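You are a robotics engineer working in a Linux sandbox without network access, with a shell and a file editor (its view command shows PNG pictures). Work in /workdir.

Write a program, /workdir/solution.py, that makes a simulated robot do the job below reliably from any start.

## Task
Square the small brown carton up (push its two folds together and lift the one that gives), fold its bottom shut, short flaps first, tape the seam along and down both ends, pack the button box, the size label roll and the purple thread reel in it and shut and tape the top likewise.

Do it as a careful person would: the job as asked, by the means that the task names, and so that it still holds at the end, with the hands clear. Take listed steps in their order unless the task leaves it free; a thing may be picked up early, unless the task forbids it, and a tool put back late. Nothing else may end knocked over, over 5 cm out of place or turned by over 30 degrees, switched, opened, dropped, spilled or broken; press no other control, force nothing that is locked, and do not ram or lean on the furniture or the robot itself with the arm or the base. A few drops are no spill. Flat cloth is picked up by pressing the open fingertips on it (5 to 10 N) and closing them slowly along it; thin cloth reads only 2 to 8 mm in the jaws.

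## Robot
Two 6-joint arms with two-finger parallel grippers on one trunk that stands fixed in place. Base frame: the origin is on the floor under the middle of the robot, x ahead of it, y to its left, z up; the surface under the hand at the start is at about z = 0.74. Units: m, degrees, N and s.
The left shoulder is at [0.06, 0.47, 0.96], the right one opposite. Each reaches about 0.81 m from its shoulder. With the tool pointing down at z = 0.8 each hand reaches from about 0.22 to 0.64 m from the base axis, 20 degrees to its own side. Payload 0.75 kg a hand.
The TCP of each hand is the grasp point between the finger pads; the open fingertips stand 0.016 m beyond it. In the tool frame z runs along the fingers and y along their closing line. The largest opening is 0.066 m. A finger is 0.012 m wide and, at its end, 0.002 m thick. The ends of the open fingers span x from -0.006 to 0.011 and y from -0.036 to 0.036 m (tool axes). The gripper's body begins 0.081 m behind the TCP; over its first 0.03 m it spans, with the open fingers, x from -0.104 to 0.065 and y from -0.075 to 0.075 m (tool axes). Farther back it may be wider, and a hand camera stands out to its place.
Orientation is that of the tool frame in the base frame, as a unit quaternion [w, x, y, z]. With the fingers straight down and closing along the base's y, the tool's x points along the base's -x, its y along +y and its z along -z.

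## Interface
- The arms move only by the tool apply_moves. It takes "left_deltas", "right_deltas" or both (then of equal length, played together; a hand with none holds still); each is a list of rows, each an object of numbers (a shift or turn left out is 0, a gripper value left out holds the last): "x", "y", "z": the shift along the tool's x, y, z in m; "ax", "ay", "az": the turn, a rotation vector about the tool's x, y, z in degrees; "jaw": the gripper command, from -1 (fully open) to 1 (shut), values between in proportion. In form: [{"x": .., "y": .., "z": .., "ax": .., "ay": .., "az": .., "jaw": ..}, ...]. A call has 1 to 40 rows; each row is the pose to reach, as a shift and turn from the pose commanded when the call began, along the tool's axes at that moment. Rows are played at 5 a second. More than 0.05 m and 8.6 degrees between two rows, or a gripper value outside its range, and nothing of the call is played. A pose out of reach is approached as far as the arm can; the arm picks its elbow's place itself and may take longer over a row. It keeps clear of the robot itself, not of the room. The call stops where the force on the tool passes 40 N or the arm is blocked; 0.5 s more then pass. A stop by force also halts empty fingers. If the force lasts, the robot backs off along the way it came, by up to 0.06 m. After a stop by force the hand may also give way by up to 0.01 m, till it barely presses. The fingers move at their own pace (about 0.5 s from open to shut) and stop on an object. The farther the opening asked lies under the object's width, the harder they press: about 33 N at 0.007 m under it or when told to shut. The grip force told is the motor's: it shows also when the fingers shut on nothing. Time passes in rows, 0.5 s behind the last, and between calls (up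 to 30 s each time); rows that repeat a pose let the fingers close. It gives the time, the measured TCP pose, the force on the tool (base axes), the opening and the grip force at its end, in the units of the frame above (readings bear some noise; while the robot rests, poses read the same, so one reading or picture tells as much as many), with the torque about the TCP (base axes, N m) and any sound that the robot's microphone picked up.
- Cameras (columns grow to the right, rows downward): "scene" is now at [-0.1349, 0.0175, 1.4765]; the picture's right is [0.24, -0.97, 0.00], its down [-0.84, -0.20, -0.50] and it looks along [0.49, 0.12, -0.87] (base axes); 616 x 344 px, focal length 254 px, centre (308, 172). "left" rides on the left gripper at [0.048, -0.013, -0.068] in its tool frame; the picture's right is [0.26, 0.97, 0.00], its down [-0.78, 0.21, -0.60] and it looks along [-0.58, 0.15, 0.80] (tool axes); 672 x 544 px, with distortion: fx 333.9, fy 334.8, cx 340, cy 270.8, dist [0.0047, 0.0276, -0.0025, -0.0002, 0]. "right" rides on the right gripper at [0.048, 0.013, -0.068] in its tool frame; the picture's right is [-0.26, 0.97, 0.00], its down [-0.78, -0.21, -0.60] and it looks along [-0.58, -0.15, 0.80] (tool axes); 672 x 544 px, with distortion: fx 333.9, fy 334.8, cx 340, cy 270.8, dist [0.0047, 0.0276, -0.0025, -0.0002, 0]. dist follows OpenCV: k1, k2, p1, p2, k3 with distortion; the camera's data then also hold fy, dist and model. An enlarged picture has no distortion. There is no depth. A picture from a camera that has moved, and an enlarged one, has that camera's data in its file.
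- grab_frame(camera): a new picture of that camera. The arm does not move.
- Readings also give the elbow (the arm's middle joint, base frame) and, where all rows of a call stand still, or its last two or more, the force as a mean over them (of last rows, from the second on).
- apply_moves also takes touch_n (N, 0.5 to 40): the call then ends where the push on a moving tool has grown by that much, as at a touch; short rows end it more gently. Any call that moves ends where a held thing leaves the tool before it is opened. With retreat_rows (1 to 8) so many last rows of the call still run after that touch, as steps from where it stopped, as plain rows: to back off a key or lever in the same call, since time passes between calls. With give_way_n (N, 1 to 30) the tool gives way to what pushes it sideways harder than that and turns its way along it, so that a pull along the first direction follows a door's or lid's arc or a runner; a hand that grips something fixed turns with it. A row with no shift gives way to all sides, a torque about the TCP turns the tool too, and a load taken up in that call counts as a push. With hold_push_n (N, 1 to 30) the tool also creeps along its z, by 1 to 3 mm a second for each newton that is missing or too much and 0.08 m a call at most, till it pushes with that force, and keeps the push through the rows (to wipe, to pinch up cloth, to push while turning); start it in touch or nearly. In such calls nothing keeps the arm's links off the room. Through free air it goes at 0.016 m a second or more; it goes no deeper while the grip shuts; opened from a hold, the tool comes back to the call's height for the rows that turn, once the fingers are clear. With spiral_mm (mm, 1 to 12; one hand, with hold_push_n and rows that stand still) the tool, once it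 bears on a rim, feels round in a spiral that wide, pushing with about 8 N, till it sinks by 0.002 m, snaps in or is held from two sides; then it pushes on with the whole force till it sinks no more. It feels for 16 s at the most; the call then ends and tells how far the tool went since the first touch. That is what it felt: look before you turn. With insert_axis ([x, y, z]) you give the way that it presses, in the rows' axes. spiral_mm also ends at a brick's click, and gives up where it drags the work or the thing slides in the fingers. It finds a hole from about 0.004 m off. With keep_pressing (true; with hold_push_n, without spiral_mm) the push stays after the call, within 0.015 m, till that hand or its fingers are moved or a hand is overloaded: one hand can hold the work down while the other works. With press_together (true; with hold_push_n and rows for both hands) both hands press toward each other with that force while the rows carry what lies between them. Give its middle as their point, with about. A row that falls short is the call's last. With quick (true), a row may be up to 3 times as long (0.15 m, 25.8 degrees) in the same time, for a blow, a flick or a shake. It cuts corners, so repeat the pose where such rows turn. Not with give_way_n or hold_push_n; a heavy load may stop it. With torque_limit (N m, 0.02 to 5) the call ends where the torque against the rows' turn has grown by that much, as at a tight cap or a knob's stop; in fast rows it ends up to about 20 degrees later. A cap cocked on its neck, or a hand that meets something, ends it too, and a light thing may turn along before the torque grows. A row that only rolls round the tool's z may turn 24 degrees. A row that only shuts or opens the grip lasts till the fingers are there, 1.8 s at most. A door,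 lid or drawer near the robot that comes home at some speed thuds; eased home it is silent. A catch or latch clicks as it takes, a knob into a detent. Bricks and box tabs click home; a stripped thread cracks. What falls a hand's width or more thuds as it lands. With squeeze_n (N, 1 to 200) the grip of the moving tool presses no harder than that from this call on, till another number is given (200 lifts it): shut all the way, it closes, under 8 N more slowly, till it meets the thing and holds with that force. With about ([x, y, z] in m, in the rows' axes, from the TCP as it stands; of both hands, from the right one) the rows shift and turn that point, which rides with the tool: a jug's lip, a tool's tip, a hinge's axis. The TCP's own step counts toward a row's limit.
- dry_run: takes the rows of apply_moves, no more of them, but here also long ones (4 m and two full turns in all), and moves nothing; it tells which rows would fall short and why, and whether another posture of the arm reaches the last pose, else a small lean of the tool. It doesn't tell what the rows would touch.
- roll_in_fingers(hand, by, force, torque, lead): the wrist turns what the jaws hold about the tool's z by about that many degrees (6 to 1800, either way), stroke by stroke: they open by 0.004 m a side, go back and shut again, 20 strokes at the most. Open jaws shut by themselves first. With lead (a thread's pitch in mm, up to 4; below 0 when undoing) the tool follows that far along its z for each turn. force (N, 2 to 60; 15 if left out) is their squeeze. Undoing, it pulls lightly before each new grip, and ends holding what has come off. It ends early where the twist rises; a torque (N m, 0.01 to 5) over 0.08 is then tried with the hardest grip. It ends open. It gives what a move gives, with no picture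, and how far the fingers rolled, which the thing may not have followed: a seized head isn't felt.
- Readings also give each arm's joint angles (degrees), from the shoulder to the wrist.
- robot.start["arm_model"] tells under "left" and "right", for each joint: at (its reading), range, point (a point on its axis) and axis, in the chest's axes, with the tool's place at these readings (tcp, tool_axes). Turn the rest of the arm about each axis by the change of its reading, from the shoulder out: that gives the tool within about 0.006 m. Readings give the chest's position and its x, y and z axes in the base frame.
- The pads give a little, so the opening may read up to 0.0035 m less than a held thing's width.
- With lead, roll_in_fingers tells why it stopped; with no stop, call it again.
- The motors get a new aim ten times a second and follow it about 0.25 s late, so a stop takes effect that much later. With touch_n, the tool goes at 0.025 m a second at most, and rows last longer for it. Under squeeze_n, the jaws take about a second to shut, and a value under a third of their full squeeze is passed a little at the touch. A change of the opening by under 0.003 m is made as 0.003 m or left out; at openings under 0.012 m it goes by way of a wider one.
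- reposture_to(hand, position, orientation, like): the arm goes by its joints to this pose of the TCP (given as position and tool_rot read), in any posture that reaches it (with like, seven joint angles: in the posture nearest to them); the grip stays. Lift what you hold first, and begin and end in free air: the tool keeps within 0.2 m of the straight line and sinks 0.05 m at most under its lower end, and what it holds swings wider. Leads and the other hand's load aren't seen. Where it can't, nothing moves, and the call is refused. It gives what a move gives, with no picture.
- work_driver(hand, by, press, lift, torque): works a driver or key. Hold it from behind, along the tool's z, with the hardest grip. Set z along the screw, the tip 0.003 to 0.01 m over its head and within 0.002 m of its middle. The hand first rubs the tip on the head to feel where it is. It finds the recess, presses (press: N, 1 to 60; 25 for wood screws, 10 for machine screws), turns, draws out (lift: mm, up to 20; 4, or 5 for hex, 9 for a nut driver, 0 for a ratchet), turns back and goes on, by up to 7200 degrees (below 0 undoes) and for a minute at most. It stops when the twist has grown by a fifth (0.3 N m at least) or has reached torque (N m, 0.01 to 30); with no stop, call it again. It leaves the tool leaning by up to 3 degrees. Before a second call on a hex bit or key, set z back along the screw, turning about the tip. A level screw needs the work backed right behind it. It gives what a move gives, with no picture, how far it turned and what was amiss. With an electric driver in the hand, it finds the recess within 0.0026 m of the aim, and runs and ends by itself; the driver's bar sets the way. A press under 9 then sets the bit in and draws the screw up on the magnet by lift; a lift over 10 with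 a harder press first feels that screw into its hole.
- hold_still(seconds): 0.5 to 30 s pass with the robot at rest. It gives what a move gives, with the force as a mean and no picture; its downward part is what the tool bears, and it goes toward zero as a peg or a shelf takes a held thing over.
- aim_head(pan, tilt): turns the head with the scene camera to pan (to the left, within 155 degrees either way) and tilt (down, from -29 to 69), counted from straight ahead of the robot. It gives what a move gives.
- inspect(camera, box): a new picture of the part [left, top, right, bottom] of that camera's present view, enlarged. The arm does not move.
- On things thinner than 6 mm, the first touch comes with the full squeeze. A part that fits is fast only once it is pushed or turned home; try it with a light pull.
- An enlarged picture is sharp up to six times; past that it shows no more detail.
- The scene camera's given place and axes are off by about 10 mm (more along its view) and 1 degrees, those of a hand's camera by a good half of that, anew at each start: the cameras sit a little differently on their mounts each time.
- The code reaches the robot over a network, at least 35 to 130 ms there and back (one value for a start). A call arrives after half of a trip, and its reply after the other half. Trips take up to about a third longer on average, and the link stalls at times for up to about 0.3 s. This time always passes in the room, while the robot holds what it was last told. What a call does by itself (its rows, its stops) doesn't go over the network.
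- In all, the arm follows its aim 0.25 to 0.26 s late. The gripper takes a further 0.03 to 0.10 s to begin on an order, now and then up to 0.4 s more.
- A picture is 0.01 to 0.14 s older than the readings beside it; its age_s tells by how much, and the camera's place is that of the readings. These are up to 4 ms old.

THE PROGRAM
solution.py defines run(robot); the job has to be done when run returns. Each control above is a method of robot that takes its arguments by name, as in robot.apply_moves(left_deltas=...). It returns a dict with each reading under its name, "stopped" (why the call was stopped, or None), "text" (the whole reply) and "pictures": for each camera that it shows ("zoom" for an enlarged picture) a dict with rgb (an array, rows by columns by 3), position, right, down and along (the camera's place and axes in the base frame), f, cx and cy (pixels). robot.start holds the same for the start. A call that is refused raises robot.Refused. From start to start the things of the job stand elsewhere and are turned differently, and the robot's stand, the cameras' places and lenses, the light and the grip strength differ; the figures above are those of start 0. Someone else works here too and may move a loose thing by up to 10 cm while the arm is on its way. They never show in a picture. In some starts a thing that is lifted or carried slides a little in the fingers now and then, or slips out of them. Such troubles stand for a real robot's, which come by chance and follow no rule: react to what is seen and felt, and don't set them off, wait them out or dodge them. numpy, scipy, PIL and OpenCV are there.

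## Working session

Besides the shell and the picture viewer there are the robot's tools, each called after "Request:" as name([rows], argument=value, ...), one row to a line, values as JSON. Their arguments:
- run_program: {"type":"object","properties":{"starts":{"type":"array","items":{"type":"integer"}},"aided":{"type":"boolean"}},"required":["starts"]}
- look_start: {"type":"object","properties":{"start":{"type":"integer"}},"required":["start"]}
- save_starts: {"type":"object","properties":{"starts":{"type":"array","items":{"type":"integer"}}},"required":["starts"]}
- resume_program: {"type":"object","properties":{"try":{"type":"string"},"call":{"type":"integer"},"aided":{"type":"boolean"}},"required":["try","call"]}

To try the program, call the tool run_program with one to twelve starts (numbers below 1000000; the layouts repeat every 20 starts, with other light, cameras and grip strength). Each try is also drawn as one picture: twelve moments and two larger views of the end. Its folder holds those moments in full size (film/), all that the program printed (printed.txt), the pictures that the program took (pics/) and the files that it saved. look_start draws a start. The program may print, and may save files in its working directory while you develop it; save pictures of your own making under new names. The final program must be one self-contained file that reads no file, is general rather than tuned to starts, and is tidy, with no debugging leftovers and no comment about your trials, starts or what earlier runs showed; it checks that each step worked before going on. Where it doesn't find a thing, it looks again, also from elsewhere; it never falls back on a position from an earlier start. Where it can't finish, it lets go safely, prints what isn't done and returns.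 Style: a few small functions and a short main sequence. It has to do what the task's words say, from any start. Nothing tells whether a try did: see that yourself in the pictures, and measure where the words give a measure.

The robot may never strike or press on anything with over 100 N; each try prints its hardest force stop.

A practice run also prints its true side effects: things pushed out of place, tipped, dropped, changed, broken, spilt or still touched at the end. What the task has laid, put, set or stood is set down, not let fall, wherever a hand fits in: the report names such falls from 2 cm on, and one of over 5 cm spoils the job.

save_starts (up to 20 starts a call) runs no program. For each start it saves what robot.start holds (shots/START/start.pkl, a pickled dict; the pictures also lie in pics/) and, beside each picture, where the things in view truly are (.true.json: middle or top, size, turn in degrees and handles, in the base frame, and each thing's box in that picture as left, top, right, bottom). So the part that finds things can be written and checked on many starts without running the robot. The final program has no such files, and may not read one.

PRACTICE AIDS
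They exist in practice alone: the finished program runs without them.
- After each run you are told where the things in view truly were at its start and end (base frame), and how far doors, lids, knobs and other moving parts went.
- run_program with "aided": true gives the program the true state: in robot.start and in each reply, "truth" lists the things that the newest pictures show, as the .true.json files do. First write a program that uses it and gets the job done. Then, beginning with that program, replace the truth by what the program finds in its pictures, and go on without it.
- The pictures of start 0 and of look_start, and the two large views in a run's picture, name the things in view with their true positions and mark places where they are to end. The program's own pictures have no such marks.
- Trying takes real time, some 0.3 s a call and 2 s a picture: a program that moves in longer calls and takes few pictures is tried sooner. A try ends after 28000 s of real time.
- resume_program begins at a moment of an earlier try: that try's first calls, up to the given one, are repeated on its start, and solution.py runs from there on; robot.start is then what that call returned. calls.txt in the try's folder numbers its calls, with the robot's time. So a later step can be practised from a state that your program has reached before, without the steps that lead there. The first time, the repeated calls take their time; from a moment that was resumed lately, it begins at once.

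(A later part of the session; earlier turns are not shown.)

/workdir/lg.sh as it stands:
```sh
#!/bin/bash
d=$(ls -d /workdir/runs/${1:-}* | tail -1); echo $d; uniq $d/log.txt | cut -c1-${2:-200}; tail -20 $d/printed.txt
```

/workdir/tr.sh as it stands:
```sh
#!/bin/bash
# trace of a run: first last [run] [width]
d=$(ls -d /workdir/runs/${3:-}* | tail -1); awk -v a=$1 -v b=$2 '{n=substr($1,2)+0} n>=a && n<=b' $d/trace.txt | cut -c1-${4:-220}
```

Request:
resume_program(try="073_start6", call=500, aided=true)

```text
start 6: the program ran to its end; ended at 1456 s after 56 calls; force stops 0; side effects: parcel gun is still touched; picture: runs/074_start6/film.png
truly, at the start (base frame, m): small brown carton middle [0.477, -0.115, 0.742], turned -90.0 degrees; button box middle [0.369, 0.05, 0.756], turned -152.0 degrees; small brown carton inside top [0.435, -0.115, 0.808], turned -90.0 degrees; size label roll middle [0.498, 0.131, 0.755], turned 73.0 degrees; purple thread reel middle [0.507, 0.04, 0.769], turned -40.0 degrees; small brown carton left bottom flap middle [0.4, -0.085, 0.748], turned to 0.0 degrees (shut 90.0, open 0.0); small brown carton front bottom flap middle [0.396, -0.115, 0.742], turned to 0.0 degrees (shut 90.0, open 0.0); small brown carton back bottom flap middle [0.396, -0.245, 0.75], turned to 0.0 degrees (shut 90.0, open 0.0); green thumb knob middle [0.449, 0.21, 0.757], turned -90.0 degrees; small brown carton left wall middle [0.477, -0.085, 0.748], turned to 2.0 degrees (shut 90.0, open 0.0); blue thumb knob middle [0.501, 0.21, 0.757], turned -90.0 degrees; tension spring middle [0.449, 0.26, 0.757], turned -90.0 degrees; small brown carton back wall middle [0.477, -0.245, 0.75], turned to 178.0 degrees (shut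 90.0, open 0.0); tension spring middle [0.501, 0.26, 0.757], turned -90.0 degrees; yellow thumb knob middle [0.553, 0.21, 0.757], turned -90.0 degrees; spring peg board middle [0.527, 0.235, 0.747], turned -90.0 degrees
truly, at the end (base frame, m): small brown carton middle [0.366, -0.178, 0.791], turned 145.0 degrees; size label roll middle [0.449, -0.114, 0.762], turned 25.0 degrees; purple thread reel middle [0.392, -0.157, 0.775], turned 163.0 degrees; red tape gun middle [0.439, -0.481, 1.097], turned 0.0 degrees; tension spring middle [0.449, 0.26, 0.757], turned -90.0 degrees; eyelet bar middle [0.462, 0.44, 0.75], turned -88.0 degrees; green thumb knob middle [0.449, 0.21, 0.757], turned -90.0 degrees; tension spring middle [0.501, 0.26, 0.757], turned -90.0 degrees; small brown carton front top flap middle [0.379, -0.159, 0.864], turned to 42.3 degrees (shut 90.0, open 0.0); blue thumb knob middle [0.501, 0.21, 0.757], turned -90.0 degrees; small brown carton left top flap middle [0.454, -0.159, 0.836], turned to 88.0 degrees (shut 90.0, open 0.0); spring peg board middle [0.527, 0.235, 0.747], turned -90.0 degrees; tension spring middle [0.553, 0.26, 0.757], turned -90.0 degrees
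truly, parts that move: small brown carton left bottom flap turns from 90 (shut) to 0 (open) degrees: 0 at the start, 0 to 89.7 on the way, 89.6 at the end; small brown carton front bottom flap turns from 90 (shut) to 0 (open) degrees: 0 at the start, 0 to 0 on the way, 0 at the end; small brown carton back bottom flap turns from 90 (shut) to 0 (open) degrees: 0 at the start, 0 to 90 on the way, 89.4 at the end; small brown carton left wall turns from 90 (shut) to 0 (open) degrees: 2 at the start, 2 to 87.6 on the way, 87.6 at the end; small brown carton back wall turns from 90 (shut) to 0 (open) degrees: 178 at the start, 92.4 to 178 on the way, 92.4 at the end; small brown carton front top flap turns from 90 (shut) to 0 (open) degrees: 0.6 at the start, 0.5 to 90.4 on the way, 42.3 at the end; small brown carton left top flap turns from 90 (shut) to 0 (open) degrees: 0 at the start, -0.6 to 142.5 on the way, 88 at the end; small brown carton back top flap turns from 90 (shut) to 0 (open) degrees: -1.3 at the start, -1.3 to 90.4 on the way, 53.1 at the end
```

```bash
cd /workdir && ./lg.sh | cut -c1-200 | grep -v "true (" | tail -32; ./tr.sh 525 560 074 190 | cut -c1-190
```

```text
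/workdir/runs/074_start6
== 22 set_in_place #500 t=1266
    box #501 (403 -127) yaw -33.9 angle 89.0 flaps [0. 0.] err (-1 2) 1.1 true angle 87.5
== 23 fold_long_flaps #501 t=1266
    box #502 (403 -127) yaw -34.3 angle 88.9 flaps [2. 1.] err (-1 2) 0.7 true angle 87.5
    box #513 (404 -129) yaw -34.4 angle 90.6 flaps [51.  3.] err (1 3) 0.6 true angle 87.6
    box #527 (401 -121) yaw -35.1 angle 91.0 flaps [46. 53.] err (-1 1) -0.1 true angle 87.6
== 24 take_gun #527 t=1371
    the tape gun (449 -487) 10 err (3 1)
  #536 STOP stopped in row 8 (right hand): the held thing left the tool; the commanded pose is now the measured one
    the tape gun (429 -506) 6 err (4 0)
    grip [  0.01  -19.594] 0.9716792536650377
Traceback (most recent call last):
  File "solution.py", line 1477, in run_steps
    step(rig); tr()
    ~~~~^^^^^
  File "solution.py", line 1159, in take_gun
    put_gun_back(rig)
    ~~~~~~~~~~~~^^^^^
  File "solution.py", line 1165, in put_gun_back
    arm.move(*gun_aloft(rig))
    ~~~~~~~~^^^^^^^^^^^^^^^^^
  File "solution.py", line 214, in move
    return self.rig.move({self: [(p, R, jaw)]}, **options)
           ~~~~~~~~~~~~~^^^^^^^^^^^^^^^^^^^^^^^^^^^^^^^^^^
  File "solution.py", line 297, in move
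    reply = self.call('apply_moves', **deltas, **options)
  File "solution.py", line 1517, in _traced
    loc = lambda P: mm((P - m) @ rot(Z, wrap(yaw + 33, 180) - 33)); Gm = self.right.measured()[1] @ grip[1].T
                                                                                                    ~~~~^^^
TypeError: 'NoneType' object is not subscriptable

#525 t1366 park330<fold_long1071 |L (408 -138 927) e(-2 0 -3) F(0 -1 -7) w0
#526 t1371 travel325<park331 |L (268 360 1059) e(-2 0 -1) F(4 -3 3) w0
#527 t1371 look356<see_box791
#528 t1371 look356<locate761
#529 t1378 travel325<take_gun1145 |R (475 -430 1027) e(-2 0 -5) F(0 -1 3) w66
#530 t1385 travel325<take_gun1145 |R (519 -472 863) e(-4 -1 -5) F(1 0 1) w66
#531 t1386 travel325<take_gun1145 |R (503 -477 821) e(-4 0 -5) F(1 -1 4) w66
#532 t1388 take_gun1146 |R (504 -478 792) e(-3 -1 -4) F(-6 0 2) w66
#533 t1388 settle313<take_gun1147 |R (506 -477 796) e(-1 0 0) F(2 -3 -5) w66
#534 t1391 take_gun1148 |R (506 -477 750) e(-1 0 -1) F(-6 -1 4) w66
#535 t1395 grip240<take_gun1149 |R (507 -476 749) e(0 1 -1) F(-6 -1 5) w22
#536 t1398 take_gun1150 |R (505 -476 825) e(-1 1 0) F(1 1 -1) w0 STOP stopped in row 8 (right hand): the held thing left the tool; the commanded pose is now the
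#537 t1399 park330<take_gun1152 |R (503 -474 968) e(-3 2 3) F(1 1 -5) w0
#538 t1406 travel325<park331 |R (395 -505 1029) e(-3 0 2) F(3 0 -3) w0
#539 t1410 travel325<park331 |R (266 -540 1061) e(-4 0 1) F(1 2 -5) w0
#540 t1411 park335<take_gun1152
#541 t1411 look356<locate761
#542 t1417 travel325<take_gun1145 |R (465 -434 1031) e(-2 0 -6) F(0 -1 2) w66
#543 t1424 travel325<take_gun1145 |R (507 -489 878) e(-4 0 -6) F(1 -1 3) w66
#544 t1426 travel325<take_gun1145 |R (483 -500 821) e(-4 0 -5) F(2 -1 3) w66
#545 t1427 take_gun1146 |R (482 -500 790) e(-5 0 -5) F(-6 -1 5) w66
#546 t1428 settle313<take_gun1147 |R (486 -499 796) e(0 1 0) F(-2 0 -7) w66
#547 t1430 take_gun1148 |R (487 -500 751) e(0 0 1) F(-6 -1 6) w66
#548 t1434 grip240<take_gun1149 |R (488 -500 751) e(1 0 0) F(-3 0 2) w22
#549 t1437 take_gun1150 |R (482 -499 818) e(-5 1 -7) F(8 -2 -11) w22
#550 t1443 travel325<take_gun1155 |R (524 -460 1016) e(-4 0 -15) F(2 1 -10) w22 ROLLER est(255 -41 164) true(263 -36 174)
#551 t1449 travel325<take_gun1155 |R (441 -453 1106) e(-3 0 -12) F(1 0 -9) w22 ROLLER est(221 -196 103) true(220 -184 112)
#552 t1451 travel325<take_gun1155 |R (418 -464 1114) e(-3 1 -11) F(1 1 -10) w22 ROLLER est(246 -247 109) true(242 -237 115)
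#553 t1453 see_grip1131<take_gun1156 |R (421 -324 1036) e(-4 0 -12) F(-1 0 -1) w22 ROLLER est(112 -133 28) true(110 -122 33)
#554 t1453 look356<see_grip1132
#556 t1456 wait284
```

```bash
cd /workdir && ls && ls dev src && wc -l src/*.py && cat build.sh
```

```text
build.sh
dev
fake.py
fake2.py
fk.sh
heard.py
lg.sh
lib.py
mk.sh
mont.py
ortho.py
pics
runs
shots
solution.py
src
start0
t
tr.sh
trs.sh
zs.sh
dev:
base.py
dbg.py
e1.py
e10.py
e11.py
e12.py
e13.py
e14.py
e15.py
e16.py
e17.py
e18.py
e19.py
e2.py
e20.py
e21.py
e22.py
e23.py
e24.py
e25.py
e26.py
e27.py
e28.py
e29.py
e3.py
e30.py
e31.py
e32.py
e4.py
e5.py
e6.py
e7.py
e8.py
e9.py
kin.py
x1.py
x2.py
x3.py
x4.py
x5.py
x6.py
x7.py
x8.py
zdbg.py

src:
a_arm.py
b_see.py
c_cal.py
d_square.py
e_shut.py
f_goods.py
  357 src/a_arm.py
  318 src/b_see.py
  138 src/c_cal.py
  190 src/d_square.py
  260 src/e_shut.py
  148 src/f_goods.py
 1411 total
#!/bin/bash
# ./build.sh dev/xN.py [run:step]  -> solution.py with the debug layer;  ./build.sh -> final
cd /workdir; cat src/*.py > solution.py
[ -z "$1" ] && exit
cat dev/zdbg.py $1 >> solution.py
if [ -n "$2" ]; then d=$(ls -d runs/${2%%:*}* | head -1); l=$(grep "^${2##*:} " $d/ck.txt | tail -1); set -- $l; echo "RESUME = ($1, '$3')" >> solution.py; echo "resume $(basename $d) call $2"; fi
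```

```bash
cd /workdir && cat src/a_arm.py
```

```text
"""Squares up a flat carton, tapes its bottom, packs three things in it and tapes it shut.

All poses are those of the fingertips, in the base frame: (position, tool axes, jaw opening).
The scene camera and the arms' joint offsets are calibrated against each other at the start.
"""
from dataclasses import dataclass, replace
from itertools import product

import cv2
import numpy as np
from scipy.optimize import least_squares, minimize
from scipy.spatial.transform import Rotation

X, Y, Z = np.eye(3)
TABLE = 0.74
DECK_EDGE, DECK_TOP = 0.176, 0.845
OPEN, SHUT = 0.066, 0.0
TCP_TO_TIP = 0.016


class Failed(Exception):
    """A step that could not be done."""


# ---------------------------------------------------------------- geometry

def sin(degrees):
    return np.sin(np.radians(degrees))


def cos(degrees):
    return np.cos(np.radians(degrees))


def norm(vector):
    return float(np.linalg.norm(vector))


def unit(vector):
    return np.asarray(vector, float) / norm(vector)


def heading(yaw):
    return np.array([cos(yaw), sin(yaw), 0.0])


def yaw_of(vector):
    return float(np.degrees(np.arctan2(vector[1], vector[0])))


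def wrap(angle, period=360):
    return (angle + period / 2) % period - period / 2


def at_height(point, z):
    return np.array([point[0], point[1], z], float)


def rot(axis, degrees):
    return Rotation.from_rotvec(unit(axis) * np.radians(degrees)).as_matrix()


def turn_between(first, second):
    """The rotation vector, in degrees and in the axes of the first, that leads to the second."""
    return np.degrees(Rotation.from_matrix(first.T @ second).as_rotvec())


def frame(fingers, closing):
    """Tool axes with the fingers along a direction and the closing line as near to another as can be."""
    z = unit(fingers)
    y = unit(closing - z * (z @ closing))
    return np.column_stack([np.cross(y, z), y, z])


def aim(yaw, pitch):
    """Tool axes with the fingers toward yaw, pitched down, the closing line level and the big camera on top."""
    return frame(cos(pitch) * heading(yaw) - sin(pitch) * Z, heading(yaw + 90))


def cuboid(xs, ys, zs):
    return np.array(list(product(xs, ys, zs)), float)


def cylinder(radius, heights, x=0.0, y=0.0):
    return np.array([[x + radius * cos(a), y + radius * sin(a), z] for z in heights for a in range(0, 360, 15)])


# points on the open fingers, their rail, the small camera and the big one
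HAND_HULL = np.vstack([*(cuboid(np.linspace(-1, 1, 3) * (0.005 + 0.4 * d), (-0.036 - d / 3, 0.036 + d / 3), (-d,)) for d in (0, 0.02, 0.04)),
                       cuboid((-0.028, 0.028), np.linspace(-0.075, 0.075, 7), (-0.097, -0.116)),
                       cuboid((0.065,), (-0.028, 0, 0.028), (-0.084, -0.116)),
                       cuboid((-0.11, -0.07), (-0.035, 0, 0.035), (-0.116, -0.156))])


# ---------------------------------------------------------------- arms

class Arm:
    """One arm: its kinematics, the pose that it is meant to have and the pose that it was last sent."""
    UPPER, FORE, HAND, KINK, REACH = 0.30594, 0.3, 0.21575, 11.25, 0.602
    LIMITS = np.array([[-175, 175], [-104, 100], [2, 178], [-175, 175], [8, 126], [-175, 175]], float)
    FRICTION = np.array([0.18, 0.62, 0.4, 0.2, 0.15, 0.22])
    DROOP = np.array([0, 0.5, 0, 0, 0, 0])
    ELBOW_FLEX = 3.5

    def __init__(self, rig, name):
        self.rig, self.name = rig, name
        self.side = 1 if name == 'left' else -1
        self.shoulder = np.array([0.06, 0.47 * self.side, 0.96])
        self.offsets = np.zeros(6)
        self.hull = HAND_HULL
        self.jaw = OPEN
        self.adopt()

    def links(self, q):
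        """The level direction of the arm's plane, and the forearm's axes."""
        out = heading(-self.side * q[0])
        fore, across = sin(q[1] + q[2]) * out + cos(q[1] + q[2]) * Z, np.cross(Z, out)
        return out, np.column_stack([np.cross(across, fore), across, fore])

    def forward(self, q):
        out, fore = self.links(q)
        wrist = [-self.side * q[3], q[4], -self.side * q[5]]
        axes = fore @ Rotation.from_euler('ZYZ', wrist, degrees=True).as_matrix()
        elbow = self.shoulder + self.UPPER * (sin(q[1] + self.KINK) * out + cos(q[1] + self.KINK) * Z)
        return elbow + self.FORE * fore[:, 2] + self.HAND * axes[:, 2], axes

    def stretch(self, p, R):
        """The way from the shoulder to the wrist, its angle from upright, and how much farther the arm would reach."""
        d = p - self.HAND * R[:, 2] - self.shoulder
        slope = np.degrees(np.arccos(d[2] / norm(d)))
        return d, slope, min(self.REACH, (self.UPPER + self.FORE) * cos(max(0, slope - 81))) - norm(d)

    def inverse(self, p, R, near=None):
        """Joint angles for a pose, or for the nearest one in reach; without near, the wrist is not flipped."""
        d, slope, spare = self.stretch(p, R)
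        span = norm(d) + min(0, spare)
        upper, fore = (np.degrees(np.arccos((a * a + span * span - b * b) / (2 * a * span)))
                       for a, b in ((self.UPPER, self.FORE), (self.FORE, self.UPPER)))
        arm = [-self.side * yaw_of(d), slope - upper - self.KINK, upper + fore + self.KINK]
        M = self.links(arm)[1].T @ R
        q = np.array([*arm, -self.side * yaw_of(M[:, 2]), np.degrees(np.arccos(np.clip(M[2, 2], -1, 1))),
                      -self.side * yaw_of(M[2] * [-1, 1, 0])])
        if near is None:
            return q
        flipped = q * [1, 1, 1, 1, -1, 1] + [0, 0, 0, 180, 0, 180]
        return near + min((wrap(k - near) for k in (q, flipped)), key=norm)

    def error(self, q):
        """By how much the true joint angles exceed their readings."""
        out, fore = self.links(q)
        lever = out @ (self.FORE * fore[:, 2] + self.HAND * self.forward(q)[1][:, 2])
        return self.offsets + [0, 0, self.ELBOW_FLEX * (lever - 0.36), 0, 0, 0]

    def margin(self, poses):
        """How easily a path is followed: the least room, in degrees or mm, to a joint limit or to full stretch."""
        q = np.degrees(np.unwrap(np.radians([self.inverse(p, R) for p, R, *_ in poses]), axis=0))
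        spare = min(self.stretch(p, R)[2] for p, R, *_ in poses)
        return min((q - self.LIMITS[:, 0]).min(), (self.LIMITS[:, 1] - q).min(), 1000 * spare)

    def lowest(self, p, R):
        return p[2] + (self.hull @ R[2]).min()

    def deck_room(self, p, R):
        """How far the hand keeps off the robot's deck, as the robot itself reckons it."""
        q = self.inverse(p, R)
        p, R = self.forward(q - self.error(q))
        corners = p + self.hull @ R.T
        return np.maximum(corners[:, 0] - DECK_EDGE, corners[:, 2] - DECK_TOP).min()

    def reading(self, name):
        return self.rig.last[f'{self.name}_{name}']

    def read_joints(self):
        w, x, y, z = self.reading('tool_rot')
        R = Rotation.from_quat([x, y, z, w]).as_matrix()
        coarse = np.delete(self.reading('joint angles'), 2)
        return self.inverse(np.array(self.reading('position')) + TCP_TO_TIP * R[:, 2], R, coarse)

    def measured(self):
        """The pose that the hand truly has."""
        q = self.read_joints()
        return self.forward(q + self.error(q))

    def where(self, point=(0, 0, 0)):
        p, R = self.measured()
        return p + R @ point

    def raw(self, q):
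        """The TCP pose that the motors read at these motor angles."""
        p, R = self.forward(q)
        return p - TCP_TO_TIP * R[:, 2], R

    def adopt(self):
        """Takes the measured pose as the one meant, as the robot does after a stop."""
        q = self.read_joints()
        self.q, self.sent = q + self.error(q), self.raw(q)
        self.p, self.R = self.forward(self.q)
        self.bias, self.sliding, self.in_step = np.zeros(3), np.zeros(6), False

    def command(self, p, R, jaw):
        """Makes a pose the one meant and gives what to send for it, allowing for offsets, droop and friction."""
        q = self.inverse(p + self.bias, R, self.q)
        self.sliding = np.clip(self.sliding + (q - self.q) / 0.08, -1, 1)
        self.p, self.R, self.jaw, self.q = p, R, jaw, q
        motor = q - self.error(q) - self.DROOP + self.FRICTION * self.sliding
        motor[2] = max(motor[2], 18.0)
        return self.raw(motor)

    def row(self, start, pose, jaw):
        values = (*(start[1].T @ (pose[0] - start[0])), *turn_between(start[1], pose[1]), 1 - 2 * jaw / OPEN)
        return dict(zip(('x', 'y', 'z', 'ax', 'ay', 'az', 'jaw'), map(float, values)))

    def move(self, p=None, R=None, jaw=None, **options):
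        return self.rig.move({self: [(p, R, jaw)]}, **options)

    def shift(self, by, **options):
        return self.move(self.p + by, **options)

    def follow(self, path, **options):
        return self.rig.move({self: path}, **options)

    def creep(self, points):
        """Goes through points that lie close together, correcting its aim at each."""
        for p in points:
            self.move(p, step=0.003)
            self.bias = self.bias + 0.8 * (self.p - self.where())

    def feel(self):
        """Lowers the hand till it touches, twice at the same height, and gives that height."""
        for _ in range(4):
            height = self.p[2]
            if not self.shift(-0.03 * Z, step=0.003, touch_n=12) and self.p[2] > height - 0.002:
                return self.p[2]
        raise Failed('nothing was felt under the hand')

    def grip(self, jaw, slowly=False):
        """Sets the opening; slowly, in steps from the present width."""
        width = self.reading('width')
        steps = max(1, int(abs(jaw - width) / 0.005)) if slowly else 1
        if not self.follow([(None, None, float(w)) for w in np.linspace(min(width, OPEN), jaw, steps + 1)[1:].clip(0, OPEN)]):
            self.move(jaw=jaw)


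def fill_in(arm, path):
    """The way points of a path, behind the arm's present pose, with what is left out kept from before."""
    poses = [(arm.p, arm.R, arm.jaw)]
    for point in path:
        point = tuple(point) + (None,) * (3 - len(point))
        poses.append(tuple(old if new is None else new for new, old in zip(point, poses[-1])))
    return poses


def subdivide(paths, step, turn):
    """Cuts the arms' paths alike into rows that shift and turn no more than step and turn."""
    full = {arm: fill_in(arm, path) for arm, path in paths.items()}
    rows = {arm: [] for arm in paths}
    for k in range(len(next(iter(paths.values())))):
        legs = {arm: (poses[k + 1][0] - poses[k][0], turn_between(poses[k][1], poses[k + 1][1])) for arm, poses in full.items()}
        count = int(max(max(norm(d) / step, norm(r) / turn) for d, r in legs.values()) + 0.999) or 1
        for arm, (d, r) in legs.items():
            (p, R, _), jaw = full[arm][k], full[arm][k + 1][2]
            rows[arm] += [(p + d * t, R @ Rotation.from_rotvec(np.radians(r) * t).as_matrix(), jaw)
                          for t in np.arange(1, count + 1) / count]
    return rows


class Rig:
    """The robot: both arms, the scene camera and what was heard."""
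    PARK = {'left': np.array([0.27, 0.36, 1.06]), 'right': np.array([0.27, -0.54, 1.06])}

    def __init__(self, robot):
        self.robot, self.last, self.heard = robot, robot.start, ''
        self.left, self.right = Arm(self, 'left'), Arm(self, 'right')
        self.camera_error, self.colour_gain, self.scene = np.zeros(6), np.ones(3), robot.start['pictures']['scene']

    def call(self, name, **arguments):
        reply = getattr(self.robot, name)(**arguments)
        if 'left_position' in reply:
            self.last = reply
        self.heard += str(reply.get('heard') or '')
        return reply

    def wait(self, seconds):
        self.call('hold_still', seconds=seconds)

    def move(self, paths, step=0.03, turn=5.5, **options):
        """Plays {arm: [pose, ...]} for one arm or both together; tells whether it ran to its end."""
        rows = subdivide(paths, step, turn)
        for first in range(0, len(next(iter(rows.values()))), 28):
            deltas = {}
            for arm, poses in rows.items():
                start = arm.sent
                deltas[f'{arm.name}_deltas'] = []
                for p, R, jaw in poses[first:first + 28]:
                    arm.sent = arm.command(p, R, jaw)
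                    deltas[f'{arm.name}_deltas'].append(arm.row(start, arm.sent, jaw))
            reply = self.call('apply_moves', **deltas, **options)
            if reply['stopped'] or 'out of reach' in reply['text']:
                for arm in rows:
                    arm.adopt()
                return False
        return True

    def settle(self, *arms, point=(0, 0, 0), within=0.0015):
        """Corrects the aim of hands in free air till they stand where they are meant to."""
        for _ in range(4):
            misses = {arm: arm.p + arm.R @ point - arm.where(point) for arm in arms}
            misses = {arm: miss for arm, miss in misses.items() if norm(miss) > within}
            if not misses:
                return
            for arm, miss in misses.items():
                arm.bias = arm.bias + 0.8 * miss * min(1, 0.015 / norm(miss))
            self.move({arm: [()] for arm in misses})

    def travel(self, goals):
        """Goes by the joints to {arm: pose} through free air, no lower than the lower end."""
        ends = {arm: arm.inverse(*goal[:2]) for arm, goal in goals.items()}
        count = 1 + int(max(np.abs(q - arm.q).max() for arm, q in ends.items()) / 4)
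        paths = {}
        for arm, q in ends.items():
            poses = [arm.forward(k) for k in np.linspace(arm.q, q, count + 1)]
            floor = min(arm.lowest(*poses[0]), arm.lowest(*poses[-1]))
            paths[arm] = [(p + max(0, floor - arm.lowest(p, R)) * Z, R, *goals[arm][2:]) for p, R in poses[1:]]
            arm.bias = np.zeros(3)
        if not self.move(paths):
            raise Failed('an arm was held up on its way')

    def park(self, *arms, clear=0.99):
        """Lifts the hands to a clear height and takes them out of the camera's view."""
        self.move({arm: [(arm.p + max(0, min(0.14, clear - arm.lowest(arm.p, arm.R))) * Z,)] for arm in arms})
        self.travel({arm: (self.PARK[arm.name], aim(-40 * arm.side, 75)) for arm in arms})
        for arm in arms:
            if not arm.in_step:
                x, y, z, w = map(float, Rotation.from_matrix(arm.sent[1]).as_quat())
                self.call('reposture_to', hand=arm.name, position=arm.sent[0].tolist(), orientation=[w, x, y, z],
                          like=np.insert(arm.q, 2, 0).tolist())
                arm.in_step = True

    def turn_head(self, pan):
        """Turns the head, and with it the camera's error."""
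        self.call('aim_head', pan=pan, tilt=52)
        pictures = self.scene, self.call('grab_frame', camera='scene')['pictures']['scene']
        before, after = (np.array([picture[k] for k in ('right', 'down', 'along')]) for picture in pictures)
        self.scene, self.camera_error = pictures[1], (self.camera_error.reshape(2, 3) @ before.T @ after).ravel()

    def overview(self, pan):
        self.turn_head(pan)
        return self.look(at_height(0.56 * heading(pan) - 0.1 * X, TABLE), 0.5)

    def look(self, point, half_width):
        """An enlarged picture of the scene round a point."""
        whole = View(self.scene, self.camera_error, self.colour_gain)
        half = whole.f * half_width / norm(point - whole.origin) * np.array([1, 0.56])
        middle = np.clip(whole.project(point), half, whole.val.shape[::-1] - half)
        box = [int(k) for k in (*(middle - half), *(middle + half))]
        return View(self.call('inspect', camera='scene', box=box)['pictures']['zoom'], self.camera_error, self.colour_gain)
```

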